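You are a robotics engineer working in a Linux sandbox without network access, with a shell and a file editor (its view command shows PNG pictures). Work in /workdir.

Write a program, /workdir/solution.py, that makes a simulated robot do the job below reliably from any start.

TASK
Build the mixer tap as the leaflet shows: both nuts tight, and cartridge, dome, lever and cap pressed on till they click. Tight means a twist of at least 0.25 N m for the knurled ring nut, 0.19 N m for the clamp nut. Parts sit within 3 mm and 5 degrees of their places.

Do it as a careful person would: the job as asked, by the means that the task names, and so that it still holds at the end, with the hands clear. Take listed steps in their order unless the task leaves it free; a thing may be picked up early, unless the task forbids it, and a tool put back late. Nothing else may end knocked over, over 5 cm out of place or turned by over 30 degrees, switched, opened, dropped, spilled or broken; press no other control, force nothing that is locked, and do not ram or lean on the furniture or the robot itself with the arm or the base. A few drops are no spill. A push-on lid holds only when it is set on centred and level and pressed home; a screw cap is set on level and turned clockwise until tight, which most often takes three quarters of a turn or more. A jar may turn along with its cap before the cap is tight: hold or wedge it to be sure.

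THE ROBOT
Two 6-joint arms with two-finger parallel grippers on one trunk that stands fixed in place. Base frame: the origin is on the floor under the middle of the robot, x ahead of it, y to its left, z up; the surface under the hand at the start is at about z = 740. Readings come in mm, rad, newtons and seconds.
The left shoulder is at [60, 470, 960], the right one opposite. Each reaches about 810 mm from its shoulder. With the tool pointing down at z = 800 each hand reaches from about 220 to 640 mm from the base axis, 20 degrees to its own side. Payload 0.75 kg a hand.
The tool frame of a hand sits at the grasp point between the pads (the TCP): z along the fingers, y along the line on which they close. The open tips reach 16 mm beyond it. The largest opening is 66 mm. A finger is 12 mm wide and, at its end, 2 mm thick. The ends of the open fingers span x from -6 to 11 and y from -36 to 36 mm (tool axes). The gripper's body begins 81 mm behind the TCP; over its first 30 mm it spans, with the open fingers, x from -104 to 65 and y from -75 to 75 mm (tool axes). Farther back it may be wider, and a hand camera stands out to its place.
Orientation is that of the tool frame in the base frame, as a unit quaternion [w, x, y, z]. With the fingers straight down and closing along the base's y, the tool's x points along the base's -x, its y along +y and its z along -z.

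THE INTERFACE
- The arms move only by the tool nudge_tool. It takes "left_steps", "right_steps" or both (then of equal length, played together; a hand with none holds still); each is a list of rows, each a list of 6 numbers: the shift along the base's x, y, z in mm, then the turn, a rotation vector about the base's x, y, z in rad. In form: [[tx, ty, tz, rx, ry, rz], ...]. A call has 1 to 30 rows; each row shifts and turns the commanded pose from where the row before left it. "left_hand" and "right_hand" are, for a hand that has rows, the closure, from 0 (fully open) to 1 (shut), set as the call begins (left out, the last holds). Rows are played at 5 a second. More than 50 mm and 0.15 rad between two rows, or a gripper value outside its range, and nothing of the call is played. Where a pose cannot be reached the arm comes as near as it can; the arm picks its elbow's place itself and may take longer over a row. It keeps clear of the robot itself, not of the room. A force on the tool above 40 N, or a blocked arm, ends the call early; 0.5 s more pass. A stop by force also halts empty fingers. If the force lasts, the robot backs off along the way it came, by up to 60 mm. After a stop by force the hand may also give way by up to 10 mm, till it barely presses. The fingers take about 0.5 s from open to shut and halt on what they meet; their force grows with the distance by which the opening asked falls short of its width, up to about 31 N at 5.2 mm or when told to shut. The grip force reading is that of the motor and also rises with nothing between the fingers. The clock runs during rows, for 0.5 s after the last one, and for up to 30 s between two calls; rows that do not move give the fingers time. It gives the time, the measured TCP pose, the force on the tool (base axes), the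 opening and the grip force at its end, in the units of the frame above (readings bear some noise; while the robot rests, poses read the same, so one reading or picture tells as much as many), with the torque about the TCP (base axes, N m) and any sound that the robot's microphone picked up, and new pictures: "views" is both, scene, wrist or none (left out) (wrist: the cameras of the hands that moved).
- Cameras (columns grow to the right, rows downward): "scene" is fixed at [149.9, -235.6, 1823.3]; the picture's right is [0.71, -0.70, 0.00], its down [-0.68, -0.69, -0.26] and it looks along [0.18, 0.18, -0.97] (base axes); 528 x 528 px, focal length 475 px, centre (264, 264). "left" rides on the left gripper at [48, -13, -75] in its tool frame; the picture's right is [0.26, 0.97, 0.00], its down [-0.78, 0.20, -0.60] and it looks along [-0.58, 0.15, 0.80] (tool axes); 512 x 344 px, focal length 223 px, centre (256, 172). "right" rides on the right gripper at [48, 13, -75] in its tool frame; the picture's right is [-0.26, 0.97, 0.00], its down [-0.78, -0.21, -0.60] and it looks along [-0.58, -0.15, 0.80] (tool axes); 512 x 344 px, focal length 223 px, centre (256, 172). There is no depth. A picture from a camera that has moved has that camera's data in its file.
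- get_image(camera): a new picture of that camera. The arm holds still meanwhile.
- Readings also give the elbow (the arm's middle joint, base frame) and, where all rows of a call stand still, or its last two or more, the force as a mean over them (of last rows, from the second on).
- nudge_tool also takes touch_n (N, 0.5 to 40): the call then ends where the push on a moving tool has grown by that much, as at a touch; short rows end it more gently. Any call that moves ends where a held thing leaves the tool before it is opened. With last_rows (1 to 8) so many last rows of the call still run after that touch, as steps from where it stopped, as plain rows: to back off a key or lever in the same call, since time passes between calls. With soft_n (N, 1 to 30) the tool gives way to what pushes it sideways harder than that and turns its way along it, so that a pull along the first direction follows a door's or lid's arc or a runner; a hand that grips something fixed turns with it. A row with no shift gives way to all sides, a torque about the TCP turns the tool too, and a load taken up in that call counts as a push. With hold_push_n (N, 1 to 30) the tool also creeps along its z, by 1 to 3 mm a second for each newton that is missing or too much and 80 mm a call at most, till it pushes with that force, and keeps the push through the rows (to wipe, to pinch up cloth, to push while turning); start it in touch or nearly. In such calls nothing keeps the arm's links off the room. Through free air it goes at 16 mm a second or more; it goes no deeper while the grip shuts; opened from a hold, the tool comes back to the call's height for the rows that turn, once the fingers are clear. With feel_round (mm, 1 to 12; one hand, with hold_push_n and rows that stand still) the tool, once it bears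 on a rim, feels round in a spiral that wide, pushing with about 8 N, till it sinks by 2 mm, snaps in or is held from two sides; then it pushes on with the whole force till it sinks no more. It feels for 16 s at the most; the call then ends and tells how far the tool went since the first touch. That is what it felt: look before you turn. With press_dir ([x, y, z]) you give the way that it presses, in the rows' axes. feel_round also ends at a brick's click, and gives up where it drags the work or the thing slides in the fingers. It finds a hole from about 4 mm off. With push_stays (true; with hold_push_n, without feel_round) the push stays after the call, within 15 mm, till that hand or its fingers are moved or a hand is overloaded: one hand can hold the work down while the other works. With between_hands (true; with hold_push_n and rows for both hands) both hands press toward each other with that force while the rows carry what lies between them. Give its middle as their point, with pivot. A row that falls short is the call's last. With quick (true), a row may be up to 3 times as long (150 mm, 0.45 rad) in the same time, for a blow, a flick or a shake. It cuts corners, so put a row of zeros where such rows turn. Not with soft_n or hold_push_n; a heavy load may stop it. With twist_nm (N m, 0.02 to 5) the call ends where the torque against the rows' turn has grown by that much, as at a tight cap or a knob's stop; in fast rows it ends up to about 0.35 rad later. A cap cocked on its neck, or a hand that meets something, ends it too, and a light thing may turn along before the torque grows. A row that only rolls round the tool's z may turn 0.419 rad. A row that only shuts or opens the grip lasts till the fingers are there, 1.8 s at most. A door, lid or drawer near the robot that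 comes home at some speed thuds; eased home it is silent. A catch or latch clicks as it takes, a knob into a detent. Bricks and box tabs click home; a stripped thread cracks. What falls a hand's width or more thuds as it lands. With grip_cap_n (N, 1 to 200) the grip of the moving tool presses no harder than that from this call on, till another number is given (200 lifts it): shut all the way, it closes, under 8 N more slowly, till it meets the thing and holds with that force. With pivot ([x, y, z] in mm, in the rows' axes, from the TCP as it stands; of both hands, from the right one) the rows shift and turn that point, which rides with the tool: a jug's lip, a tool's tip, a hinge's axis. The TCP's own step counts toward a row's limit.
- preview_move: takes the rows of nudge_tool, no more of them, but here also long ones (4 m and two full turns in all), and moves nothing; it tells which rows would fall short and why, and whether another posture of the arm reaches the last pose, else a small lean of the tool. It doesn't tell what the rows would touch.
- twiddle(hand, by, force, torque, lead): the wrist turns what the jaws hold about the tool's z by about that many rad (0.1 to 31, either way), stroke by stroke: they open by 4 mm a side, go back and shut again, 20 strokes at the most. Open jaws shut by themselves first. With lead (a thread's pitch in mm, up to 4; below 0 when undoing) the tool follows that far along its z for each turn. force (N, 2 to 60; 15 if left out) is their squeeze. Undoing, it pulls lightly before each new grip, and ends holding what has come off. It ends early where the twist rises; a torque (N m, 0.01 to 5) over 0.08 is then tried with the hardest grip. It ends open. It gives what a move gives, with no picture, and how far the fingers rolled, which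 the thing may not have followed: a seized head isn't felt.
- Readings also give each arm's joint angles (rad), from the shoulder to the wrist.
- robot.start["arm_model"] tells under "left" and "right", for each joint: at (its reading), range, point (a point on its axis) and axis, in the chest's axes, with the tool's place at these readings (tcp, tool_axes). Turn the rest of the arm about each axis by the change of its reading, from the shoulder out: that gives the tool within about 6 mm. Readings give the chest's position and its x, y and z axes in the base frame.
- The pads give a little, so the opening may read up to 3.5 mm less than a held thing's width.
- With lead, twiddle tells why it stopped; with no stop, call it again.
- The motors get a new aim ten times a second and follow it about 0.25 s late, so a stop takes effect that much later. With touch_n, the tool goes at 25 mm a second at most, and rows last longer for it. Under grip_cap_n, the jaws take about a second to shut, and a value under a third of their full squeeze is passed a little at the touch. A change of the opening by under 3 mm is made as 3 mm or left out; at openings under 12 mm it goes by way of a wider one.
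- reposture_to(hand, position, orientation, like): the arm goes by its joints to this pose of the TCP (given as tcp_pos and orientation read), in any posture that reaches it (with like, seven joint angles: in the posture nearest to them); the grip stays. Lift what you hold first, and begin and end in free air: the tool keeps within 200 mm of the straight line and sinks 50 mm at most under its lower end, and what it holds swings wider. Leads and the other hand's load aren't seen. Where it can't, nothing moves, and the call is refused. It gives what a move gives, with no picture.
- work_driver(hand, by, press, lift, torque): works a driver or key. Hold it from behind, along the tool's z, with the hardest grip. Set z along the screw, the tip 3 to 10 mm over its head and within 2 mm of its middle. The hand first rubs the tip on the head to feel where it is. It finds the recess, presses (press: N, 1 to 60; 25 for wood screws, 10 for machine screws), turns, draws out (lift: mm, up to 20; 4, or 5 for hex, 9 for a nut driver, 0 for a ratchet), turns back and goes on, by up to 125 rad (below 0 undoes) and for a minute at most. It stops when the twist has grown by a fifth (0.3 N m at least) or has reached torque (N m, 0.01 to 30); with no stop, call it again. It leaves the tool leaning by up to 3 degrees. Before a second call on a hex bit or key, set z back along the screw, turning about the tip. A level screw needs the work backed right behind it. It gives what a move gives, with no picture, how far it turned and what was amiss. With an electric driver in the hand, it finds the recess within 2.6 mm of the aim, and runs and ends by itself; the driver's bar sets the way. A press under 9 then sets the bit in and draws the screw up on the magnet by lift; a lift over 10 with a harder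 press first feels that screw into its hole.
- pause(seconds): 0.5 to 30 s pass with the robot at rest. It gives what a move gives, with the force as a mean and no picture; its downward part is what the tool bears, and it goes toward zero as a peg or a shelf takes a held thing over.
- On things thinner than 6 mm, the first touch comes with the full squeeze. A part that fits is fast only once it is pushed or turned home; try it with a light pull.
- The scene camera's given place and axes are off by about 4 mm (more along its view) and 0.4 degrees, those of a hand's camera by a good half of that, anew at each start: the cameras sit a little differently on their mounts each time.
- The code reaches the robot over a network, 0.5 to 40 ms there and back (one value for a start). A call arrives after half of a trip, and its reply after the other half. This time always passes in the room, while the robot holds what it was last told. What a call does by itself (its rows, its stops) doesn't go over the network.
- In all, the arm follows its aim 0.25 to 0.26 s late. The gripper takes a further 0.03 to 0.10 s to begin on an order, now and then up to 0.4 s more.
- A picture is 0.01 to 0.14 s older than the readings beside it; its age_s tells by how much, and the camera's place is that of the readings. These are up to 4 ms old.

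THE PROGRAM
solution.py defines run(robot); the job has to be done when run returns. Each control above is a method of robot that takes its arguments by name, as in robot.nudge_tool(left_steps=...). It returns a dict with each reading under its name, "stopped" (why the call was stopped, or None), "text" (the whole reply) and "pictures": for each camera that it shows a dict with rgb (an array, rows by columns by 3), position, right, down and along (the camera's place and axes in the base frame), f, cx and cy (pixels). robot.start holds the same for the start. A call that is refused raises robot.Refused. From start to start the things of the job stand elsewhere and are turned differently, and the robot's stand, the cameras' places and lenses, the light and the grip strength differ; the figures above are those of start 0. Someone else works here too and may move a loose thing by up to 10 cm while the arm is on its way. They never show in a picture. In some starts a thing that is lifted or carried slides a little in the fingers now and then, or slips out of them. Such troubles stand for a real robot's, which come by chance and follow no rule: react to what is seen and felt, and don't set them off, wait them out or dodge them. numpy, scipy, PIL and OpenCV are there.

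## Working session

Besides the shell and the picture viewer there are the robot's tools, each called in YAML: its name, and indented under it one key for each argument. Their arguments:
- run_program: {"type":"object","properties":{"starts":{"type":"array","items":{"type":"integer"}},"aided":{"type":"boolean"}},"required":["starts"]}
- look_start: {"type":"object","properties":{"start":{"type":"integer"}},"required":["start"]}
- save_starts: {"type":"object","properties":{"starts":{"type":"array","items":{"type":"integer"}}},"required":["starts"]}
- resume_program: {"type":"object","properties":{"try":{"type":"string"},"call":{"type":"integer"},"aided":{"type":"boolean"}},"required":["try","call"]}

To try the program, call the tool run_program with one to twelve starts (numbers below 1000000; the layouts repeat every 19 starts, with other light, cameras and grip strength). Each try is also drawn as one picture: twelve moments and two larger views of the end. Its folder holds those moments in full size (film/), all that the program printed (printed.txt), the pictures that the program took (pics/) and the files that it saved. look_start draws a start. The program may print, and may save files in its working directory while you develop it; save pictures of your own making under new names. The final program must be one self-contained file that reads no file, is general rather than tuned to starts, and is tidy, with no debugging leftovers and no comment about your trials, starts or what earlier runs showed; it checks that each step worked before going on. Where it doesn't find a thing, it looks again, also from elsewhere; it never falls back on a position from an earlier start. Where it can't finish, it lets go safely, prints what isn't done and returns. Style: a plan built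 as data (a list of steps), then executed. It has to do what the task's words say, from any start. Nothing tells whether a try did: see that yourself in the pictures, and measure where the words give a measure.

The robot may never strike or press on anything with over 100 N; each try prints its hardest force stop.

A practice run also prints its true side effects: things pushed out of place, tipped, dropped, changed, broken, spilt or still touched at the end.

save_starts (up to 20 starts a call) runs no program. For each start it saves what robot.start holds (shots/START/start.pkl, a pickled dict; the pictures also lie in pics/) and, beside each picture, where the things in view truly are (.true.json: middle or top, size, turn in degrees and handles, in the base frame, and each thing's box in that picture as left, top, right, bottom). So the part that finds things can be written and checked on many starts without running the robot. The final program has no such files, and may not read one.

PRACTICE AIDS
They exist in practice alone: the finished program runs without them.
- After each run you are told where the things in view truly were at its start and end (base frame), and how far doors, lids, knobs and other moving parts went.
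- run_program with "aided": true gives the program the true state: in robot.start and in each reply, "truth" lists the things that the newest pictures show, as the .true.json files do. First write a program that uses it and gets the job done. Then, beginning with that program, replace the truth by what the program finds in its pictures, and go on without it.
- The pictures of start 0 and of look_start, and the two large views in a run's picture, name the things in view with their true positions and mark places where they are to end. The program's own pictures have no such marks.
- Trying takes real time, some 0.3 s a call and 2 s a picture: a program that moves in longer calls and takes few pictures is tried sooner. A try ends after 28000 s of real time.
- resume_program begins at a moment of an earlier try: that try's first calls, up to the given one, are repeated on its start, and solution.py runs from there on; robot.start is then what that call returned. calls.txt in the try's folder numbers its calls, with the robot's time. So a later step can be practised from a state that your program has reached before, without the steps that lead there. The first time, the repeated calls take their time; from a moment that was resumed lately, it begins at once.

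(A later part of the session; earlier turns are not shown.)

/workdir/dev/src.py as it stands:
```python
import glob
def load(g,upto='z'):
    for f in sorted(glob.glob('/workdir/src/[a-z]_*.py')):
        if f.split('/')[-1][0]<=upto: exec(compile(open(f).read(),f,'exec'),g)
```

View /tmp/a.png

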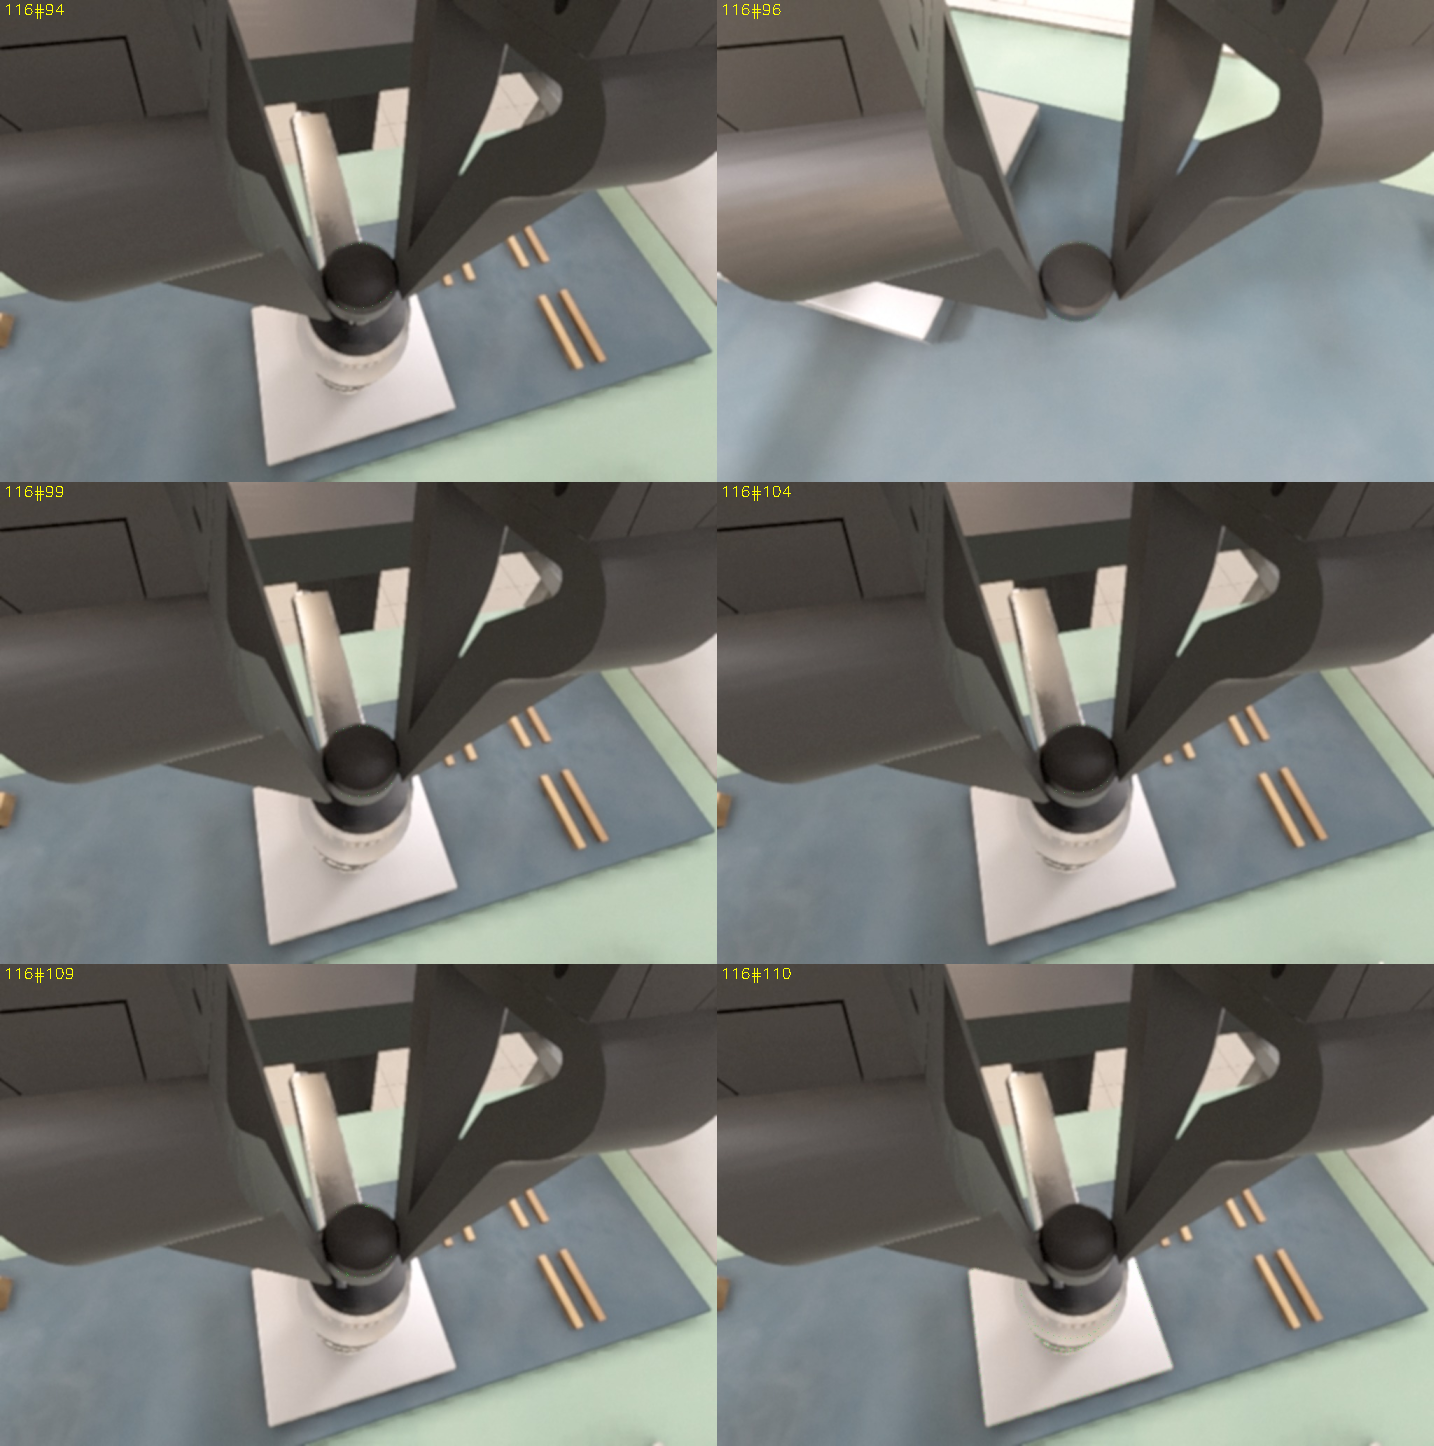

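```bash
cd /workdir; sed -n 285,310p runs/042_start100/log.txt | cut -c1-220; grep -n "def fit_in_hand" -A42 src/*.py | cut -c1-170; grep -n "clicked" src/g_arm.py; grep -h "load cap" runs/04[2-4]_*/log.txt | cut -c1-140
```

```text
1384.9    !! heard: snap None 
1384.9 press 20 [0.2 0.2 151.4 0.0 -0.1] [-2.3 -3.8 18.9] 
1390.1 STEP click the lever home (20) cpu 122 calls 699
1390.1 STEP set the cap on (21) cpu 122 calls 699
1390.1 pick right cap (0 0 0) [384.9 -178.2 762.0] tilt 0.00 slant 0.00 
1398.0 see cap 0.00 [0.0 0.0 0.0] [-0.0 -0.0 -0.0] #86 T[399.0 -181.0 761.0] t0 y-172
1410.7 searched cap False (([399.8 -174.5 762.0] 0.00)) #87 cap [399.8 -174.5 762.0] t0 0.77
1410.7 pick right cap (0 0 0) [399.8 -174.5 762.0] tilt 0.00 slant 0.00 
1419.1 see cap 0.69 [0.2 0.0 0.0] [-0.0 0.0 0.2] #88 T[399.0 -181.0 761.0] t0 y-172
1424.0 at [0.1 0.1 -0.4] [1.3 1.1 2.6] 
1433.3 load cap 23.00 0.55 [-1.0 -0.2 -0.1] [-0.0 -0.1 0.0] #89 T[392.0 -48.0 959.0] t0 y172
1433.3 body 0.58 plate 42.48 [0.1 -0.1 0.0] -0.32 #90 T[391.0 -49.0 820.0] t0 y-90
1436.8 over right (0 0 0) 0.25 [0.6 0.2 185.7 0.1 -0.3] 
1438.4 lower [0.7 1.0 174.3 0.1 -0.1] [1.3 1.6 4.1] 
1439.9    !! heard: snap None 
1439.9 press 8 [0.9 0.6 173.1 -0.0 -0.1] [3.0 3.5 13.6] 
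1440.8    !! heard: pop None 
1442.2    !! heard: snap None 
1445.0 STEP click the cap home (22) cpu 130 calls 727
1445.0 STEP take the hands away (23) cpu 130 calls 727
src/i_find.py:210:def fit_in_hand(thing, picture, soft, others):
src/i_find.py-211-    """Fits a part between the fingers, where it may have slid or pivoted. Returns the share of its outline that is seen."""
src/i_find.py-212-    axes, held = np.kron(np.eye(2), picture.tool.R), picture.tool.inv @ thing.pose
src/i_find.py-213-    prior = axes @ stiffness((2, 1, 2, 5, 4, 2) if soft else (2, 0.4, 2, 0.7, 3, 2)) @ axes.T
src/i_find.py-214-    share = fit(thing, [picture], prior, (9, 6, 4, 3, 2), others)
src/i_find.py-215-    if share < 0.65:
src/i_find.py-216-        poses = [picture.tool @ held.turned(about(Y, pitch), Z * 12).shifted([x, 0, z])
src/i_find.py-217-                 for pitch, x, z in grid(range(-36, 37, 6), steps(-8, 8, 2.1), steps(-4, 8, 2.1))]
src/i_find.py-218-        for k in np.argsort(-sharpness(thing.shape, poses, [picture], 2.5))[:4]:
src/i_find.py-219-            other = Thing(thing.name, thing.shape, poses[k])
src/i_find.py-220-            better = fit(other, [picture], prior, (6, 4, 3, 2), others)
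src/i_find.py-221-            if better > share + 0.12:
src/i_find.py-222-                thing.pose, share = other.pose, better
src/i_find.py-223-    return share
src/i_find.py-224-
src/i_find.py-225-
src/i_find.py-226-def right_way_up(cap, picture):
src/i_find.py-227-    """The cap's pose, turned over if the face that shows is not the one expected. The hollow one has a dark groove."""
src/i_find.py-228-    eye = cap.pose.inv(picture.camera.p)
src/i_find.py-229-    spokes = np.array([about(Z, k) @ X for k in range(0, 360, 15)])[:, None] * np.arange(6, 10.6, 0.5)[:, None]
src/i_find.py-230-    light = np.log(picture.sample(picture.project(cap.pose(spokes + Z * 10.5 * (eye[2] > 0)))).sum(-1) + 10)
src/i_find.py-231-    hollow = np.median(light[:, 7:].mean(1) - light[:, :6].min(1)) > 0.22
src/i_find.py-232-    return cap.pose @ Pose(Z * 10.5, about(X, 180)) if abs(unit(eye)[2]) > 0.6 and hollow == (eye[2] > 0) else cap.pose
src/i_find.py-233-
src/i_find.py-234-
src/i_find.py-235-def clash(a, b):
src/i_find.py-236-    near = norm(a.centre - b.centre) < a.shape.radius + b.shape.radius
src/i_find.py-237-    if not near:
src/i_find.py-238-        return False
src/i_find.py-239-    points = b.pose.inv(a.pose(a.shape.surface(4)))
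src/i_find.py-240-    return norm(a.centre - b.centre) < 20 or (b.shape.depth(points) > 0).mean() > 0.04
src/i_find.py-241-
src/i_find.py-242-
src/i_find.py-243-def assign(options, names, things):
src/i_find.py-244-    """Chooses, from the options (share, amount of outline, thing), the parts with these names that stay clear of the things."""
src/i_find.py-245-    chosen = []
src/i_find.py-246-    for share, _, thing in sorted(options, key=lambda option: (0.3 - option[0]) * option[1] ** 0.4):
src/i_find.py-247-        wanted = names.count(thing.name) > sum(other.name == thing.name for _, other in chosen)
src/i_find.py-248-        if share > 0.3 and wanted and not any(clash(thing, other) for other in things + [other for _, other in chosen]):
src/i_find.py-249-            chosen.append((share, thing))
src/i_find.py-250-    for pair in itertools.combinations(range(len(chosen)), 2):
src/i_find.py-251-        a, b = (chosen[k] for k in pair)
src/i_find.py-252-        swapped = [max(((share, thing) for share, _, thing in options
73:        self.clicked, self.gains = False, 1
137:        self.clicked |= any(text.startswith("heard") and ("snap" in text or "click" in text) for text in reply["text"].splitlines())
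1433.3 load cap 23.00 0.55 [-1.0 -0.2 -0.1] [-0.0 -0.1 0.0] #89 T[392.0 -48.0 959.0] t0 y172
1230.3 load cap 22.80 0.60 [-0.9 -0.4 0.7] [0.1 -3.4 0.0] #73 T[567.0 -470.0 767.0] t180 y-131
1265.5 load cap 22.90 0.48 [-1.3 -0.0 1.1] [0.1 1.9 0.3] #76 T[468.0 -409.0 788.0] t90 y150
1323.4 load cap 22.90 0.76 [0.2 0.0 1.2] [-0.0 3.6 0.4] #80 T[468.0 -411.0 780.0] t1 y-179
1354.5 load cap 22.90 0.53 [-0.3 -0.1 0.6] [-0.0 0.1 0.0] #83 T[489.0 -98.0 958.0] t0 y-164
1193.7 load cap 22.90 0.54 [-1.3 0.1 1.4] [0.0 -0.9 0.0] #75 T[440.0 1.0 960.0] t2 y-25
666.4 load cap 22.80 0.76 [-0.4 -0.1 0.2] [-0.0 0.0 0.0] #38 T[387.0 -157.0 785.0] t0 y61
1621.3 load cap 22.80 0.64 [-4.0 -0.3 2.8] [-0.2 -12.2 -0.6] #104 T[492.0 -49.0 959.0] t0 y-43
1519.0 load cap 22.80 0.55 [-1.3 0.1 -0.1] [0.0 0.3 0.4] #90 T[492.0 1.0 958.0] t0 y66
1394.0 load cap 23.00 0.51 [-1.1 0.0 1.8] [0.0 -1.0 0.0] #91 T[492.0 -47.0 958.0] t1 y78
1673.3 load cap 22.90 0.70 [0.8 -0.1 2.1] [0.0 12.7 -0.0] #102 T[337.0 -204.0 785.0] t7 y-28
1705.7 load cap 22.90 0.60 [0.1 -0.1 0.5] [-0.0 -0.1 0.0] #105 T[442.0 -50.0 958.0] t0 y-14
1303.4 load cap 23.00 0.57 [-0.4 0.2 0.4] [0.0 0.2 0.1] #86 T[491.0 -99.0 958.0] t0 y112
1382.8 load cap 22.80 0.62 [-0.5 -0.2 1.9] [0.1 -2.5 0.0] #86 T[470.0 -410.0 785.0] t179 y-92
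1414.6 load cap 22.80 0.44 [-0.0 -0.1 0.2] [0.0 1.6 0.3] #89 T[468.0 -410.0 789.0] t90 y-120
1450.6 load cap 22.80 0.80 [-0.7 -0.0 -0.2] [-0.0 1.5 0.1] #92 T[455.0 -410.0 782.0] t1 y-78
1481.8 load cap 22.80 0.64 [-0.2 0.2 1.1] [0.0 -0.6 -0.0] #95 T[488.0 -99.0 958.0] t0 y-3
1264.9 load cap 22.90 0.70 [-0.2 -0.2 -0.5] [-0.0 0.4 -0.3] #75 T[339.0 -204.0 786.0] t4 y-19
1298.4 load cap 22.90 0.56 [0.1 0.1 1.2] [0.0 -0.2 -0.0] #78 T[441.0 -50.0 959.0] t0 y25
1345.2 load cap 23.10 0.59 [-0.9 0.1 1.0] [0.0 0.2 -0.0] #80 T[490.0 -99.0 956.0] t0 y110
1474.3 load cap 23.00 0.51 [-2.3 0.1 3.7] [0.1 34.9 -0.1] #94 T[492.0 -99.0 957.0] t0 y116
1488.0 load cap 23.00 0.70 [1.2 -0.2 -1.3] [-0.0 -35.8 -0.0] #96 T[461.0 -218.0 785.0] t0 y-34
1521.3 load cap 23.00 0.45 [0.3 -0.1 -0.1] [-0.1 32.9 0.1] #99 T[493.0 -100.0 957.0] t0 y119
1535.4 load cap 22.80 0.63 [-1.6 -0.1 3.1] [-0.0 -36.2 -0.0] #101 T[519.0 -216.0 785.0] t3 y-28
1572.3 load cap 23.00 0.47 [-1.6 0.1 1.5] [0.0 36.0 -0.1] #104 T[494.0 -101.0 956.0] t0 y98
1586.8 load cap 23.00 0.57 [0.3 -0.2 1.1] [-0.1 -36.6 -0.1] #106 T[518.0 -217.0 788.0] t1 y-53
1620.3 load cap 23.00 0.45 [-7.2 -0.2 5.0] [-0.1 -23.5 -0.3] #109 T[493.0 -99.0 958.0] t0 y56
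1257.5 load cap 23.00 0.61 [-0.2 -0.1 1.0] [-0.0 0.2 0.0] #77 T[392.0 -51.0 961.0] t0 y-110
1290.3 load cap 23.00 0.52 [-0.7 -0.1 1.7] [0.1 -3.4 0.0] #77 T[471.0 -411.0 784.0] t179 y93
1330.4 load cap 23.00 0.43 [0.2 -0.2 -0.3] [0.0 1.4 0.0] #80 T[457.0 -385.0 789.0] t90 y76
1373.5 load cap 22.70 0.74 [-0.4 -0.1 -1.8] [-0.0 0.1 -0.2] #83 T[458.0 -374.0 783.0] t1 y-119
1407.8 load cap 23.00 0.64 [0.2 -0.0 0.4] [0.0 -0.2 -0.0] #86 T[489.0 -100.0 958.0] t0 y-45
1438.2 load cap 22.90 0.38 [-0.4 -0.1 0.3] [-0.0 -0.7 -0.1] #94 T[491.0 -46.0 958.0] t0 y77
458.8 load cap 23.00 0.80 [-0.3 -0.3 0.9] [-0.1 0.6 0.0] #25 T[448.0 -169.0 783.0] t0 y46
1439.7 load cap 22.70 0.64 [-6.6 -0.2 4.0] [-0.2 -18.5 -0.5] #93 T[493.0 -48.0 956.0] t0 y-42
1464.6 load cap 23.10 0.37 [-0.5 -0.1 0.2] [0.0 1.5 0.2] #92 T[481.0 -396.0 789.0] t90 y60
1501.6 load cap 22.90 0.80 [0.2 -0.0 0.6] [-0.0 2.7 0.3] #95 T[466.0 -398.0 785.0] t2 y149
1538.8 load cap 22.90 0.57 [-1.1 -0.1 0.5] [-0.0 -0.6 -0.1] #98 T[494.0 -97.0 964.0] t0 y29
1139.8 load cap 22.90 0.57 [-0.3 -0.1 1.4] [-0.0 0.2 0.0] #69 T[491.0 -150.0 962.0] t0 y146
1251.3 load cap 23.10 0.43 [0.2 -0.1 -0.1] [0.0 1.7 0.2] #80 T[455.0 -400.0 790.0] t90 y135
1291.9 load cap 22.80 0.83 [0.1 -0.0 -0.9] [0.0 -1.6 -0.3] #83 T[457.0 -396.0 785.0] t1 y92
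1329.8 load cap 22.80 0.49 [-0.7 -0.0 -0.1] [-0.0 -0.1 -0.0] #86 T[491.0 -98.0 956.0] t0 y-44
```

```bash
cd /workdir; grep -h -o "heard:.*" runs/0[2-4]*_*/trace.txt runs/0[2-4]*_*/log.txt 2>/dev/null | cut -c1-60 | sort | uniq -c | sort -rn | head -20; grep -l "pop" runs/0*_*/log.txt; sed -n 60,253p src/g_arm.py
```

```text
    151 heard: snap None 
     78 heard: snap
     12 heard: thud None 
      6 heard: thud
      2 heard: pop None 
      2 heard: pop
      1 heard: thud, thud None 
      1 heard: thud | stopped in row 6 (right hand): the held thing 
      1 heard: thud stopped in row 7 (right hand): the held thing le
      1 heard: thud stopped in row 6 (right hand): the held thing le
runs/042_start100/log.txt
runs/044_start116/log.txt
        self.state[18:] = np.clip(self.width, self.WIDTH * 0.4, self.WIDTH * 1.7)


class Arm:
    """One arm. Poses are true poses of its TCP, angles are readings. Its commands are made joint by joint."""

    NOTCH = math.radians(0.088)     # the finest step of a joint's command

    def __init__(self, robot, hand):
        self.robot, self.hand, self.fellow = robot, hand, None
        self.linkage = Linkage(robot.start["arm_model"][hand], np.array(robot.start["chest position"]))
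        self.calibration, self.play = Calibration(self.linkage), Play(self.linkage)
        self.load = None
        self.clicked, self.gains = False, 1
        self.note(robot.start)
        self.lose_command()

    def note(self, reply):
        w, x, y, z = reply[self.hand + "_orientation"]
        self.read = Pose(reply[self.hand + "_tcp_pos"], Rotation.from_quat([x, y, z, w]).as_matrix())
        self.q = self.linkage.solve(self.read)
        self.opening, self.reply = reply[self.hand + "_gripper_width"], reply
        self.force, self.torque = np.array(reply[self.hand + "_wrist_force"]), np.array(reply[self.hand + "_torque"])

    def lose_command(self):
        """After a control has moved the command by itself, takes it to be where the arm stands."""
        self.command = self.play.restart(self.q)

    @property
    def pose(self):
        return self.calibration.true(self.read)

    def reaches(self, pose, spare=8.0):
        q, margin = self.calibration.angles(pose), 0.06 + 0.005 * spare
        inside = np.all((q > self.linkage.limits[0] + margin) & (q < self.linkage.limits[1] - margin)) and q[4] > 0.3
        return inside and self.spare(pose) > spare

    def spare(self, pose):
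        return self.linkage.stretch(pose.shifted(-self.calibration.values[6:9])) - 3

    def drawn_in(self, pose, spare=10.0):
        """A pose, shifted level toward the shoulder if it is beyond reach."""
        for _ in range(3):
            if (lack := spare - self.spare(pose)) > 0:
                pose = pose.shifted(unit((self.linkage.shoulder - pose.p + self.linkage.hand * pose.z) * [1, 1, 0]) * lack)
        return pose

    def angles(self, pose):
        """The angles for a pose, or for a near one if it is beyond the arm."""
        return np.clip(self.calibration.angles(self.drawn_in(pose, 0)), *self.linkage.limits + [[0.03], [-0.03]])

    def pose_at(self, q):
        return self.calibration.true(self.linkage.chain(q)[2])

    def raised(self, q, height):
        """Angles that lift the tool straight up from the angles q, or as nearly so as the wrist allows without flipping."""
        if height < 0.5:
            return q
        pose, (low, high) = self.pose_at(q), self.linkage.limits[:, 3:]
        exact = self.angles(self.drawn_in(pose.shifted(Z * height), min(10, self.spare(pose))))
        wanted, q = self.linkage.chain(exact)[2].R, np.r_[exact[:3], q[3:]]
        for _ in range(3):
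            axes, _, tool = self.linkage.chain(q)
            step = np.linalg.solve(axes[3:] @ axes[3:].T + 0.05 * np.eye(3), axes[3:] @ turn_of(wanted @ tool.R.T))
            q[3:] = np.clip(q[3:] + step, [low[0] + 0.05, 0.3, low[2] + 0.05], high - 0.05)
        return q

    def azimuth(self, point):
        return bearing(point - self.linkage.shoulder)

    def call(self, control, **arguments):
        try:
            reply = getattr(self.robot, control)(**arguments)
        except self.robot.Refused as refusal:
            raise Trouble(f"a move of the {self.hand} arm was refused: {refusal}") from refusal
        for arm in (self, self.fellow):
            arm.note(reply)
        self.clicked |= any(text.startswith("heard") and ("snap" in text or "click" in text) for text in reply["text"].splitlines())
        return reply

    def send(self, commands, closure=None, **options):
        """Plays joint commands, one a row. Returns why they were cut short, or None."""
        rows, last = [], self.linkage.chain(self.command)[2]
        for command in commands:
            pose = self.linkage.chain(command)[2]
            row = offset(pose, last)
            parts = int(max(norm(row[:3]) / 49, norm(row[3:]) / 0.148)) + 1
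            rows, last = rows + [(row / parts).tolist()] * parts, pose
        if closure is not None:
            options[self.hand + "_hand"] = closure
        for first in range(0, len(rows), 30):
            stopped = self.call("nudge_tool", **{self.hand + "_steps": rows[first:first + 30]}, **options)["stopped"]
            if stopped:
                self.lose_command()
                return stopped
        self.command = commands[-1]
        return None

    def follow(self, path, free=True, **options):
        """Takes the joints along a path of angles. In free air, learns from it where their play lies."""
        start, last, since, way, commands = self.q, self.q, self.q, np.zeros(6), []
        side = (self.command - self.q - self.play.lead(self.q)) / self.play.width
        for q in path:
            moves = abs(q - last) > self.NOTCH * 0.8
            since = np.where(moves & (np.sign(q - last) != way), last, since)
            way, last = np.where(moves, np.sign(q - last), way), np.where(moves, q, last)
            side = np.where(moves, way, side)
            commands.append(last + self.play.lead(last, side))
        stopped = self.send(commands + commands[-1:], **options)
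        if free and not stopped:
            if self.play.explains(self.q, self.command - self.q):
                went = way * (self.q - since) > self.NOTCH
                self.play.learn(self.q, self.command - self.q, way, went, norm((self.q - start)[:5]))
            else:
                NOTE("   jump", np.degrees(self.command - self.q - self.play.lead(self.q)), self.force)
                self.lose_command()
        return stopped

    def bearing_on(self, goal, force, tip=(0, 0, 0)):
        """The command with which the tool, held at a pose, bears on its point `tip` with a force."""
        q = self.angles(goal)
        yields = self.slopes(tip)[:3].T @ force / Play.STIFFNESS
        return q + yields + self.play.lead(q, np.sign(yields) * [0, 1, 0, 0, 0, 0])

    def line(self, goal, pace, start=None):
        """The angles along a straight way to a pose, with rows of at most `pace` mm."""
        start = self.pose if start is None else start
        distance, degrees = start.gap(goal)
        count = int(max(distance, degrees * 4) / pace) + 1
        return [self.angles(start.toward(goal, (k + 1) / count)) for k in range(count)]

    def sweep(self, goal, pace=1.0):
        """The angles along a way to a pose on which each joint turns evenly, beginning with the present ones."""
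        end = self.angles(goal)
        count = int(np.max(abs(end - self.q) / [0.07, 0.08, 0.08, 0.12, 0.12, 0.13]) / pace) + 3
        return list(np.linspace(self.q, end, count))

    def slopes(self, tip):
        """How a point of the tool shifts, and the tool turns, with each joint."""
        slopes = self.linkage.jacobian(self.q + self.calibration.values[:6])
        slopes[:3] += np.cross(slopes[3:].T, self.pose.R @ tip).T
        return slopes

    def settle(self, goal, within=0.7, tip=(0, 0, 0), tries=6, height=0.5):
        """Corrects the pose, by the joints that do it best, till the tool's point `tip` is in place."""
        goal, weights = self.drawn_in(goal, 0), np.r_[1, 1, height, 40, 40, 20]
        for leeway in within * (1 + np.arange(tries) / 5):
            pose = self.pose
            miss = np.r_[goal(tip) - pose(tip), turn_of(goal.R @ pose.R.T)] * weights
            if norm(miss[:3]) < leeway and norm(miss[3:]) < leeway * 1.2 or self.force[2] > 11:
                break
            slopes, options = self.slopes(tip) * weights[:, None], []
            for used in itertools.product((0, 1), repeat=6):
                step = np.linalg.lstsq(slopes * used, miss, rcond=None)[0]
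                options.append((norm(slopes @ step - miss) ** 2 + ((slopes * used * Play.SLIP) ** 2).sum(), step))
            step = min(options[1:], key=lambda option: option[0])[1]
            self.follow([self.q + step / max(1, abs(step).max() / 0.05)])

    def check_place(self, goal, within):
        if norm(self.pose(Z * TIP) - goal(Z * TIP)) > within:
            raise Trouble(f"the {self.hand} hand does not get to its place")

    def go(self, path):
        if self.follow(path):
            raise Trouble(f"the {self.hand} arm was stopped: {self.reply['stopped']}")

    def move(self, goal, pace=25.0):
        self.go(self.line(goal, pace))

    def relax(self):
        """Takes off any push."""
        self.send([self.q + self.play.lead(self.q)] * 2)

    def wiggle(self, first, last, tip=(0, 0, 0)):
        """Leads the tool's tip twice round, by the wrist alone, on a radius that goes from first to last (mm)."""
        wrist = np.linalg.pinv(self.slopes(tip)[[0, 1, 5], 3:])
        turns = np.arange(1, 15) * (2 * np.pi / 7.4) + np.random.uniform(0, 2 * np.pi)
        circle = np.linspace(first, last, len(turns))[:, None] * np.c_[np.cos(turns), np.sin(turns), 0 * turns]
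        return self.send([self.command + np.r_[0, 0, 0, wrist @ shift] for shift in circle] + [self.command] * 2)

    def open(self, opening):
        if abs(self.opening - opening) > 1.5:
            self.send([self.command] * 3, 1 - opening / 66)

    def shut(self):
        self.send([self.command] * 5, 1.0)

    def look(self):
        self.send([self.command], views="wrist")
        picture = Picture(self.reply["pictures"][self.hand], self.gains)
        picture.read, picture.angles = self.read, self.q
        self.calibration.place(picture)
        picture.mask_fingers(picture.tool, self.opening)
        return picture
```

```bash
cd /workdir; cat dev/stub.py; cat dev/h.py; cat src/j_grasp.py
```

```text
import sys; sys.path.insert(0,'/workdir/dev')
import h
def run(robot): h.fresh(robot)
"""dev harness: loads src, logs NOTEs to log.txt, pickles the fitter at each step"""
import resource,sys,pickle,os,time,traceback,glob; sys.path.insert(0,'/workdir/dev')
import src; src.load(globals(),'z'); OPTIONS=[]
from mont import *
np.set_printoptions(precision=1,suppress=True,linewidth=200)
NM={'tap body':'body','swivel spout':'spout','knurled ring nut':'ring nut','tap cartridge':'cartridge','dome cover':'dome','mixer lever':'lever','lever cap':'cap'}
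class S: clock=0; n=0; truth=[]; calls=0; f=None; fitter=None
class Proxy:
    def __init__(s,r): s.r=r; s.start=r.start; s.Refused=r.Refused
    def __getattr__(s,k):
        f=getattr(s.r,k)
        def g(**a):
            r=f(**a); S.calls+=1; S.clock=r.get('clock',S.clock)
            if r.get('pictures') and 'truth' in r: S.truth=[dict(t,name=NM.get(t['name'],t['name'])) for t in r['truth'] if 'size' in t]
            ex=[l for l in r['text'].split('\n') if l.startswith('heard')]
            if ex or r.get('stopped'): NOTE('   !!',*ex,str(r.get('stopped'))[:110])
            return r
        return g
def drawpic(p,things,s=2,box=None):
    im=np.ascontiguousarray(cv2.resize((255*(p.rgb/255.)**.7).astype(np.uint8),None,fx=s,fy=s,interpolation=cv2.INTER_CUBIC))
    for t in things:
        for u in p.expect(t,things)[1]: cv2.circle(im,tuple(np.round((u+.5)*s-.5).astype(int)),0,(0,255,0),-1)
    if box is not None:
        u=np.round(p.project(np.array(box[0],float))*s).astype(int); w,h=box[1]*s//2,box[2]*s//2
        im=np.pad(im,((h,h),(w,w),(0,0))); u=np.clip(u,0,[512*s,344*s]); im=im[u[1]:u[1]+2*h,u[0]:u[0]+2*w]
    return im[::-1,::-1]
def where(f,a):
    q=f.body.pose.inv@a.pose@a.load.pose; return np.r_[q.p,np.degrees(np.cross(Z,q.z))[:2]]
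def fmt(v):
    if isinstance(v,(float,np.floating)): return '%.2f'%v
    if isinstance(v,np.ndarray): return '['+' '.join('%.1f'%x for x in v.ravel())+']'
    if isinstance(v,(list,tuple)): return '('+' '.join(map(fmt,v))+')'
    return str(v)
def bbc(t):
    P=t.pose(t.shape.surface(4)); return (P.min(0)+P.max(0))/2
def tru(t):
    c=[u for u in S.truth if u['name']==t.name]
    if not c: return ''
    u=min(c,key=lambda u:norm(u['centre']-t.centre)); return 'T%s t%d y%d'%(fmt(np.array(u['centre'])),u['tilt'],u['yaw'])
def meta(p): return dict({k:v for k,v in p.__dict__.items() if k not in('rgb','image','free')},gains=p.image.mean((0,1),dtype=float)/p.rgb.mean((0,1)))
def gains_of(tone): return BOARD_COLOUR/(np.exp(tone[2]+np.array([tone[0],0,tone[1]]))-4)
def dump(f,name):
    r=f.robot; f.robot=None
    for a in f.arms: a.robot=None; a.reply={k:v for k,v in a.reply.items() if k!='pictures'}
    pickle.dump(f,open(name,'wb')); f.robot=r
    for a in f.arms: a.robot=r
def NOTE(*args,pic=None,mark=None,survey=None):
    if S.f is None: S.f=open('log.txt','a'); os.makedirs('notes',exist_ok=True)
    tail=''
    if pic:
        S.n+=1; p,th=pic; tail='#%d %s'%(S.n,tru(th[0]))
        cv2.imwrite('notes/%03d.jpg'%S.n,np.ascontiguousarray(drawpic(p,th,2)[...,::-1]),[cv2.IMWRITE_JPEG_QUALITY,92])
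        pickle.dump((p.rgb,meta(p),np.packbits(p.free),[(t.name,t.pose) for t in th],S.truth),open('notes/%03d.pkl'%S.n,'wb'))
    if mark:
        f,k=mark; dump(f,'m%d.pkl'%k); tail='(%d) cpu %d calls %d'%(k,time.process_time(),S.calls)
        if getattr(S,'stop',None)==k: S.f.write('%.1f STOP (%d)\n'%(S.clock,k)); S.f.flush(); raise Stop
    if survey:
        f,pics,haze=survey; S.n+=1
        im=np.clip(np.stack([haze.shares[PALE,3]+haze.shares[SCARLET,3]+haze.shares[YELLOW,4],haze.shares[PALE,3]+haze.shares[YELLOW,4]+haze.shares[BLACK,4],haze.shares[PALE,3]+haze.shares[AZURE,5]],-1)*200+(1-f.table[...,None])*[0,0,55]+(f.fixed.heights[...,None]>f.bare.heights[...,None]+5)*[0,50,0],0,255).astype(np.uint8)
        for t in f.loose: im.reshape(-1,3)[haze.ground.cells(t.pose(t.shape.wires[::3,:3]))]=(255,0,255)
        cv2.imwrite('notes/%03d.jpg'%S.n,cv2.resize(im[::-1,::-1,::-1],None,fx=2,fy=2))
        pickle.dump([(p.rgb,meta(p),np.packbits(p.free)) for p in pics],open('notes/%03d.pkl'%S.n,'wb'))
        sh={id(o[2]):o[0] for o in OPTIONS}
        tail='#%d '%S.n+'; '.join('%s %s t%d %.2f'%(t.name,fmt(t.centre),angle(t.pose.z,Z),sh.get(id(t),0)) for t in f.loose if args[0]=='found' or t.name==args[1]); OPTIONS.clear()
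    S.f.write('%.1f '%S.clock+' '.join(map(fmt,args))+' '+tail+'\n'); S.f.flush()
class Stop(Exception): pass
def loadpic(rgb,d,free):
    p=Picture.__new__(Picture); p.__dict__.update(d); p.rgb=rgb; p.balance(d['gains'] if 'gains' in d else gains_of(d['board_tone'])); p.free=np.unpackbits(free)[:rgb.size//3].reshape(rgb.shape[:2]); return p
def guarded(fn):
    try: fn()
    except Stop: print('stopped as asked')
    except Exception: tb=traceback.format_exc(); print(tb[-700:]); NOTE('CRASH',tb)
    print('clock %d cpu %d calls %d rss %d'%(S.clock,time.process_time(),S.calls,resource.getrusage(0).ru_maxrss/1024))
def fresh(robot,stop=None):
    S.stop=stop; guarded(lambda:run(Proxy(robot)))
def revive(robot,run_,k):
    f=pickle.load(open('/workdir/runs/%s/m%d.pkl'%(run_,k),'rb')); f.robot=r=Proxy(robot)
    f.fittings=[s for s in PLAN[k:] if s.entry]; f.fitted=[s for s in PLAN[:k] if s.entry]; f.body.shape=assembled(f.fitted); f.finished=assembled(f.fitted+f.fittings)
    for t in f.loose: t.shape=SHAPES[t.name]
    for a in f.arms:
        a.robot=r; a.note(robot.start)
        if not hasattr(a,'gains'): a.gains=gains_of(a.tone)
    return upgrade(f)
def resume(robot,run_,k,stop=None):
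    S.stop=stop; guarded(lambda:carry_out(revive(robot,run_,k),PLAN[k:]))
def upgrade(f):
    if f.board is not None and f.fixed.heights.shape[0]!=Relief.SIZE[0]:
        n=Relief.SIZE[0]-f.fixed.heights.shape[0]; f.bare=bare_ground(f.board.pose); f.table=np.pad(f.table,((n,0),(0,0)))
        f.fixed=Relief(f.board.pose,np.float32(np.maximum(np.pad(f.fixed.heights,((n,0),(0,0)),'edge'),TRUNK_Z*(f.bare.places[...,0]<TRUNK_X))))
    return f
_send=Arm.send
def traced(arm,commands,closure=None,**o):
    r=_send(arm,commands,closure,**o)
    fr=sys._getframe(1); names=[]
    while fr and len(names)<3: names.append(fr.f_code.co_name); fr=fr.f_back
    loc=sys._getframe(1).f_locals; goal=loc['path'][-1] if 'path' in loc and len(loc['path']) else None
    miss='' if goal is None else 'miss %s dq %s'%(fmt(arm.pose.p-arm.calibration.true(arm.linkage.chain(goal)[2]).p),fmt(np.degrees(arm.q-goal)))
    odd=[l for l in arm.reply['text'].split('\n') if not l.startswith(('left','right','chest','clock','force','mean','picture'))]
    with open('trace.txt','a') as t: t.write('%.1f %s %s n%d %s sp%d %s lead %s off %s F%s w%.0f %s\n'%(S.clock,arm.hand[0],'<'.join(names),len(commands),fmt(arm.pose.p),arm.spare(arm.pose),miss,fmt(np.degrees(commands[-1]-arm.q)),fmt(arm.play.state[:3]),fmt(arm.force),arm.opening,' | '.join(odd)[:200]))
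    return r
Arm.send=traced


# ---------------------------------------------------------------- ways to hold the parts

TIP = 16.0          # the finger tips lie this far beyond the TCP
HOUSING = [Block((-24, -77, -110), (24, 77, -74)), Block((-36, -32, -200), (32, 32, -100)), Block((-106, -27, -152), (-30, 27, -106)),
           Block((22, -27, -95), (59, 27, -70)), Block((22, -27, -95), (66, 27, -80))]
FINGER = np.array([(-75, -28, 24, 28), (-45, -28, 24, 28), (-28, -20, 14, 25), (-15, -14, 12, 14), (0, -8, 10, 6),
                   (TIP, -6, 6, 3)])      # z, least and greatest x, thickness


def facing(yaw, lean=0.0):
    """The tool's axes when its camera looks toward the bearing `yaw`, and its fingers lean that way."""
    return about(Z, yaw) @ about(Y, -lean) @ DOWN


@functools.cache
def gripper(opening):
    """Points on the gripper, in the tool frame, and how far each should stay above things."""
    levels = np.r_[np.arange(TIP, -30, -5.0), np.arange(-35, -75, -10.0)]
    low, high, thick = (np.interp(levels, FINGER[:, 0], FINGER[:, k]) for k in (1, 2, 3))
    fingers = [np.c_[x, side * (opening / 2 + y), levels]
               for side in (1, -1) for x in (low, (low + high) / 2, high) for y in (0 * thick, thick)]
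    points = np.concatenate(fingers + [block.surface(16) for block in HOUSING])
    return np.float32(points), np.float32(np.interp(points[:, 2], [-60, -10, 5], [5, 2, -1]))


@dataclass(eq=False)
class Pinch:
    """A round stretch of a part, from height `low` to `high` along an axis, that the fingers can close on."""
    width: float        # as the opening reads when it is held
    low: float
    high: float
    beyond: float       # how far the tips go past the middle of their touch
    spins: tuple = tuple(range(0, 360, 15))
    leans: tuple = tuple(range(-175, 181, 5))
    axis: Pose = Pose()
    aside: float = 0.0  # for a ring's wall: its distance from the axis

    @property
    def opening(self):
        return min(66, round(self.width + (14 if self.aside else 20)))

    def tool(self, spin, lean):
        R = facing(spin, lean)
        room = -self.beyond * R[2, 2] + math.copysign(6 * R[2, 0], -R[2, 2])
        height = np.clip((self.low if R[2, 2] <= 0 else self.high) + room, self.low, self.high)
        return self.axis @ Pose(Z * height + R @ [0, self.aside, self.beyond - TIP], R)


# The first pinch of a part is the one with which it goes on the tap.
PINCHES = {
    "base seal": [Pinch(4.5, 0.3, 4.5, 3.5, leans=tuple(range(-40, 41, 5)), aside=25.5)],
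    "base ring": [Pinch(57, 1.5, 9, 5)],
    "slide ring": [Pinch(53.5, 0.8, 6.2, 4)],
    "spout": [Pinch(55, 43.5, 54, 6, spins=(90, 270), leans=tuple(range(-35, 36, 5))),
              Pinch(21, 33, 33, 10, tuple(range(0, 360, 5)), (-90, 90), Pose(PIPE[0], swing(Z, PIPE[1] - PIPE[0])))],
    "ring nut": [Pinch(54.5, 2.5, 10.5, 6)],
    "cartridge": [Pinch(22.5, 40, 49, 6, leans=tuple(range(-35, 36, 5))), Pinch(33, 20, 34, 10)],
    "clamp nut": [Pinch(47.5, 6, 18, 10)],
    "limiter ring": [Pinch(30.5, 1, 7.2, 4)],
    "dome": [Pinch(54.5, 8, 22, 10)],
    "lever": [Pinch(43, 4, 17, 10)],
    "cap": [Pinch(22.6, 1.2, 8.5, 4)],
}
TWINS = {"base ring": "ring nut", "ring nut": "base ring"}      # they look alike, but differ in width
# Where the finger tips, at this opening, can press on a part from above.
TOPS = {"cartridge": Pinch(14, 50.5, 50.5, 0), "dome": Pinch(34, 32, 32, 0), "lever": Pinch(26, 20, 20, 0), "cap": Pinch(4, 10.5, 10.5, 0)}
# Where the fingers take a part on the tap to swivel it.
HANDLES = {"spout": Pose([-140, 0, 49], DOWN), "lever": Pose([-85, 0, 28], DOWN)}


@dataclass(eq=False)
class Grasp:
    pinch: Pinch
    lean: int
    tool: Pose      # in the part's frame
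    kind: tuple     # grasps of one kind differ only by a turn of a round part about its axis


@functools.cache
def grasps(name):
    """A part's grasps, by their kind."""
    found, shape = {}, SHAPES[name]
    for number, pinch in enumerate(PINCHES[name]):
        points = gripper(pinch.opening)[0]
        points = np.r_[points, points[points[:, 2] > 0] - Z * 12]
        for spin, lean in itertools.product(pinch.spins, pinch.leans):
            tool = pinch.tool(spin, lean)
            if name not in POINTED or shape.depth(tool(points)).max() < -1.5:
                kind = number, lean, spin * (name in POINTED)
                found.setdefault(kind, []).append(Grasp(pinch, lean, tool, kind))
    return found


def slant(pose):
    """How far a tool is from pointing straight down (degrees)."""
    return math.degrees(math.acos(np.clip(-pose.R[2, 2], -1, 1)))


def backed(tool, distance):
    return tool.shifted(-tool.z * distance)


def clears(relief, tool, opening):
    points, margins = gripper(opening)
    points = tool(points)
    return (relief.at(points) + margins - points[:, 2]).max() < 0


@functools.cache
def set_down_grasps(name, stance):
    """The grasps with which a part can be set down on a flat top, in a stance. The spout may be let go tipped: it rocks upright."""
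    rest, usable = stances(name)[stance], []
    for tip in (0, 24, -24) if (name, stance) == ("spout", "upright") else (0,):
        tipped = rest.turned(about(X, tip), -28 * np.sign(tip) * Y)
        tipped = tipped.shifted(Z * (rest(SHAPES[name].surface(4))[:, 2].min() - tipped(SHAPES[name].surface(4))[:, 2].min()))
        for grasp in itertools.chain(*grasps(name).values()):
            tool, (points, margins) = tipped @ grasp.tool, gripper(grasp.pinch.opening)
            level = abs(tool.R[2, 1]) < (0.8 if name in POINTED else 0.05)
            if level and slant(tool) < 56 and (tool(points)[:, 2] - margins).min() > 0 and (not tip or slant(rest @ grasp.tool) > 60):
                usable.append(Grasp(grasp.pinch, grasp.lean, rest.inv @ tool, grasp.kind))
    return usable
```

```bash
cd /workdir; for s in 115 119; do grep -n -B22 -A16 "does not go on" runs/044_start$s/log.txt | cut -c1-150; echo ----; done
```

```text
48-325.3 at [0.1 0.1 -1.8] [-2.4 2.3 0.2] 
49-328.8 set down slide ring [308.7 108.1 740.0] tilt 0.00 slant 0.00 
50-335.8 load slide ring 53.20 0.70 [0.1 -0.3 0.0] [-0.5 -0.6 -0.1] #17 T[313.0 108.0 768.0] t1 y-164
51-338.9 down [-0.2 -0.3 1.3] [-4.5 4.9 9.6] 
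52-343.8 see slide ring 0.64 [0.2 0.3 -0.0] [-0.0 -0.0 0.0] #18 T[315.0 106.0 743.0] t0 y-165
53-343.8 pick right slide ring (0 15 0) [308.7 107.8 743.5] tilt 0.00 slant 15.00 
54-354.6 see slide ring 0.48 [0.1 0.9 0.1] [0.0 -0.0 0.0] #19 T[315.0 106.0 743.0] t0 y-165
55-366.7 at [2.0 0.5 1.6] [0.4 -2.1 7.7] 
56-375.1 load slide ring 53.20 0.59 [-0.0 -0.0 -0.5] [0.2 -0.7 -0.5] #20 T[487.0 -100.0 901.0] t0 y148
57-375.1 body 0.71 plate 37.94 [-0.3 -0.1 0.0] 0.00 #21 T[491.0 -99.0 820.0] t0 y-90
58-378.6 over right (0 15 0) 14.32 [0.8 -0.2 134.3 -0.5 0.2] 
59-380.1 lower [0.4 0.0 125.1 0.0 -0.0] [1.2 1.3 2.4] 
60-381.6 lower [0.9 0.2 116.8 0.0 -0.2] [1.4 0.6 3.1] 
61-383.2 lower [1.9 1.1 110.9 0.0 -0.2] [-1.7 -1.2 7.3] 
62-386.9 early wiggle [1.7 0.8 109.2 0.2 0.1] [-4.3 -4.5 4.7] 
63-388.5 lower [1.9 1.0 105.6 0.4 -0.1] [-2.7 -1.5 10.9] 
64-390.1 wiggle 9 [1.6 1.0 105.1 -0.0 0.3] [-6.2 -6.2 7.5] 
65-391.6 lower [2.1 1.3 104.8 0.3 -0.5] [-2.1 -1.8 16.2] 
66-396.9 wiggle 9 [1.9 1.2 104.8 0.1 0.1] [2.0 0.8 12.2] 
67-402.2 wiggle 12 [1.9 1.2 104.6 -0.3 0.2] [4.1 4.6 13.3] 
68-407.5 wiggle 15 [1.9 1.4 103.9 0.0 0.3] [-4.6 -4.4 13.4] 
69-412.8 wiggle 20 [2.1 1.2 103.9 -0.5 0.1] [-1.6 -1.2 18.9] 
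70:412.8 TROUBLE the slide ring does not go on 
71-414.6 set down slide ring [392.8 -227.8 756.0] tilt 0.00 slant 15.00 
72-423.2 load slide ring 53.20 0.88 [1.2 0.1 -1.6] [-0.5 14.6 1.4] #22 T[400.0 -230.0 782.0] t15 y147
73-426.1 down [-1.8 -2.0 6.0] [-0.1 -0.9 8.9] 
74-431.0 see slide ring 0.88 [-0.8 -0.9 0.0] [0.0 -0.0 -0.0] #23 T[397.0 -232.0 759.0] t0 y148
75-431.0 pick right slide ring (0 0 0) [391.0 -230.2 759.5] tilt 0.01 slant 0.01 
76-434.4 see slide ring 0.83 [-0.0 0.1 0.0] [0.0 -0.0 -0.0] #24 T[397.0 -232.0 759.0] t0 y148
77-438.7 at [-0.2 -0.6 -0.3] [-0.4 -0.4 6.5] 
78-451.5 load slide ring 53.20 0.53 [-0.1 0.3 0.1] [-0.2 -1.3 -0.0] #25 T[490.0 -100.0 895.0] t1 y148
79-451.5 body 0.76 plate 56.35 [0.4 0.1 0.0] -0.05 #26 T[491.0 -99.0 820.0] t0 y-90
80-455.5 over right (0 0 0) 1.43 [0.3 0.8 136.7 -0.0 0.1] 
81-457.0 lower [0.8 0.6 126.5 -0.2 0.1] [16.9 14.8 0.7] 
82-458.6 lower [0.4 0.3 114.6 -0.2 0.1] [9.9 9.2 -1.6] 
83-460.1 lower [0.5 0.5 110.6 0.4 -0.4] [12.1 10.3 5.2] 
84-461.6 wiggle 9 [-0.6 -0.2 100.9 -0.6 0.5] [-10.8 -10.5 -0.7] 
85-463.2 lower [0.4 0.1 93.1 -0.1 -0.1] [8.5 7.6 -1.4] 
86-464.7 lower [0.4 0.3 84.7 0.0 -0.1] [-1.0 -0.7 4.6] 
----
101-498.9 lower [-0.5 -0.3 81.7 0.2 -0.3] [1.1 1.1 0.7] 
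102-500.5 lower [-0.1 0.2 72.8 0.3 -0.2] [0.7 0.6 1.2] 
103-502.0 lower [0.1 -0.1 63.7 0.1 -0.4] [1.4 1.2 1.0] 
104-503.5 lower [0.2 0.2 54.0 0.2 -0.2] [0.7 1.6 0.6] 
105-505.0 lower [-0.1 0.2 44.8 0.2 -0.2] [0.6 0.7 1.4] 
106-506.3 lower [0.1 0.4 38.8 0.4 -0.1] [2.1 2.9 4.1] 
107-512.1 STEP fit the upper slide ring (7) cpu 72 calls 245
108-512.1 pick left slide ring (0 -15 0) [323.4 161.4 766.8] tilt 0.01 slant 15.01 
109-522.5 see slide ring 0.81 [0.0 0.0 0.0] [0.0 -0.0 0.0] #31 T[316.0 161.0 766.0] t0 y-90
110-525.7 at [-0.2 0.9 -0.1] [1.3 -1.3 3.1] 
111-541.5 load slide ring 53.00 0.71 [0.3 -0.4 0.2] [0.1 -0.4 0.2] #32 T[391.0 -49.0 904.0] t0 y75
112-541.5 body 0.78 plate 66.86 [0.4 0.8 -0.0] -0.04 #33 T[391.0 -49.0 820.0] t0 y-90
113-544.8 over left (0 -15 0) 15.74 [-0.8 0.0 135.3 -0.2 0.1] 
114-546.3 lower [1.1 -0.4 125.4 -0.2 -0.2] [0.1 1.2 1.6] 
115-547.8 lower [0.5 -0.5 113.1 0.0 -0.1] [2.9 -3.3 3.1] 
116-549.3 lower [0.2 -1.9 108.0 -0.5 -0.3] [2.4 -5.0 8.7] 
117-553.0 early wiggle [0.4 -1.4 104.6 -0.4 -0.0] [2.8 -4.0 8.0] 
118-554.6 lower [0.6 -1.5 104.3 -0.5 -0.4] [1.3 -2.4 15.5] 
119-559.8 wiggle 9 [0.3 -1.4 104.3 0.0 -0.2] [-3.5 4.6 7.8] 
120-565.0 wiggle 12 [0.2 -1.2 103.8 0.0 0.3] [1.1 -2.3 13.6] 
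121-570.2 wiggle 15 [0.2 -1.1 102.9 0.1 0.2] [-2.4 3.1 13.4] 
122-575.5 wiggle 20 [0.4 -1.3 102.2 0.4 -0.6] [3.2 -3.8 17.3] 
123:575.5 TROUBLE the slide ring does not go on 
124-576.4 set down slide ring [522.2 217.1 740.0] tilt 0.00 slant 15.00 
125-589.1 load slide ring 52.70 0.56 [-1.0 0.7 0.5] [-0.2 -0.9 -0.4] #34 T[516.0 217.0 762.0] t12 y-64
126-593.0 down [0.3 -0.6 3.1] [-10.8 6.0 6.5] 
127-597.9 see slide ring 0.63 [-0.4 0.3 -0.0] [0.0 0.0 -0.0] #35 T[515.0 215.0 743.0] t0 y-64
128-598.9 pick left slide ring (0 -15 0) [522.5 216.6 743.5] tilt 0.00 slant 15.00 
129-602.3 see slide ring 0.68 [0.1 -0.4 -0.0] [-0.0 0.0 0.0] #36 T[515.0 215.0 743.0] t0 y-64
130-607.5 at [-0.4 -0.1 0.4] [-5.8 2.9 2.2] 
131-621.4 load slide ring 53.60 0.68 [0.6 -0.8 0.4] [-0.0 -1.1 -0.1] #37 T[392.0 -50.0 905.0] t0 y41
132-621.4 body 0.76 plate 65.97 [0.2 -0.1 -0.0] -0.05 #38 T[391.0 -49.0 820.0] t0 y-90
133-623.5 over left (0 -15 0) 16.41 [-0.5 -0.5 134.1 -0.5 0.3] 
134-625.0 lower [0.2 2.3 121.0 0.5 0.1] [-5.6 8.4 -0.8] 
135-626.5 lower [-0.7 0.0 110.6 0.2 0.1] [-0.5 0.8 2.6] 
136-628.1 lower [-0.5 0.1 99.7 0.3 0.0] [1.4 -2.8 3.3] 
137-629.4 lower [0.1 -0.6 94.7 0.1 -0.1] [1.2 -3.3 5.1] 
138-633.7 STEP start the ring nut (8) cpu 75 calls 303
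139-633.7 pick left ring nut (0 -15 0) [311.0 286.3 762.0] tilt 0.00 slant 15.00 
----
```

```bash
cd /workdir; grep -n -B16 -A26 "spout has slipped" runs/044_start116/log.txt | cut -c1-190; echo; grep -n -B10 -A10 "limiter ring sits askew" runs/044_start128/log.txt | cut -c1-170
```

```text
233-1192.7 careful 1083 twist 0.42 0.36 [-1.0 -2.0 8.8] 
234-1194.0 careful 1086 twist 0.44 0.40 [14.9 11.0 1.8] 
235-1195.4 careful 1089 twist 0.40 0.38 [-11.3 -10.1 0.1] 
236-1196.7 careful 1092 twist 0.47 0.44 [-11.7 -9.9 -0.9] 
237-1201.2 STEP fit the limiter ring (16) cpu 94 calls 581
238-1201.2 pick right limiter ring (0 5 0) [371.8 -63.1 760.2] tilt 0.01 slant 5.00 
239-1207.7 see limiter ring 0.69 [2.1 -0.0 0.0] [-0.0 0.0 -0.0] #73 T[384.0 -52.0 760.0] t0 y156
240-1215.1 at [0.2 -0.1 -0.5] [0.9 1.5 6.5] 
241-1230.7 load limiter ring 30.60 0.64 [0.1 -0.2 0.4] [-0.0 -3.9 0.0] #74 T[494.0 -97.0 944.0] t0 y-81
242-1230.7 body 0.56 plate 50.00 [-0.5 0.3 0.0] -0.10 #75 T[493.0 -98.0 820.0] t0 y-90
243:1230.7 TROUBLE the limiter ring sits askew in the fingers 
244-1232.8 set down limiter ring [496.4 -228.2 756.0] tilt 0.00 slant 5.00 
245-1239.9 load limiter ring 30.60 0.77 [0.4 0.3 -0.7] [0.0 1.4 -0.0] #76 T[505.0 -217.0 783.0] t0 y-96
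246-1242.9 down [1.1 0.1 0.9] [2.1 -0.4 6.7] 
247-1249.2 see limiter ring 0.61 [0.4 0.4 0.0] [0.0 -0.0 -0.0] #77 T[508.0 -217.0 760.0] t0 y-96
248-1249.2 pick right limiter ring (0 5 0) [497.8 -227.5 760.0] tilt 0.00 slant 5.00 
249-1252.3 see limiter ring 0.68 [-0.4 -0.5 0.0] [0.0 -0.0 -0.0] #78 T[508.0 -217.0 760.0] t0 y-96
250-1259.1 at [0.6 0.3 1.1] [-4.5 -2.3 3.1] 
251-1269.5 load limiter ring 30.80 0.63 [-0.3 -0.0 -0.1] [0.2 -3.5 -0.1] #79 T[494.0 -97.0 943.0] t0 y-66
252-1269.5 body 0.56 plate 48.22 [-0.1 0.2 0.0] -0.11 #80 T[493.0 -98.0 820.0] t0 y-90
253-1272.1 over right (0 5 0) 1.64 [0.3 -0.5 173.2 -0.2 -0.1] 
```

```bash
cd /workdir; cat runs/044_start116/printed.txt | head; grep -n -B14 -A24 "TROUBLE.*spout" runs/044_start116/log.txt | cut -c1-190 | head -70
```

```text
fit the spout: the right arm was stopped: stopped in row 14 (right hand): the held thing left the tool; the commanded pose is now the measured one
set the cap on: the cap sits askew in the fingers
set the cap on: the cap sits askew in the fingers
set the cap on: the cap sits askew in the fingers
the tap is built
clock 1649 cpu 124 calls 780 rss 364
```

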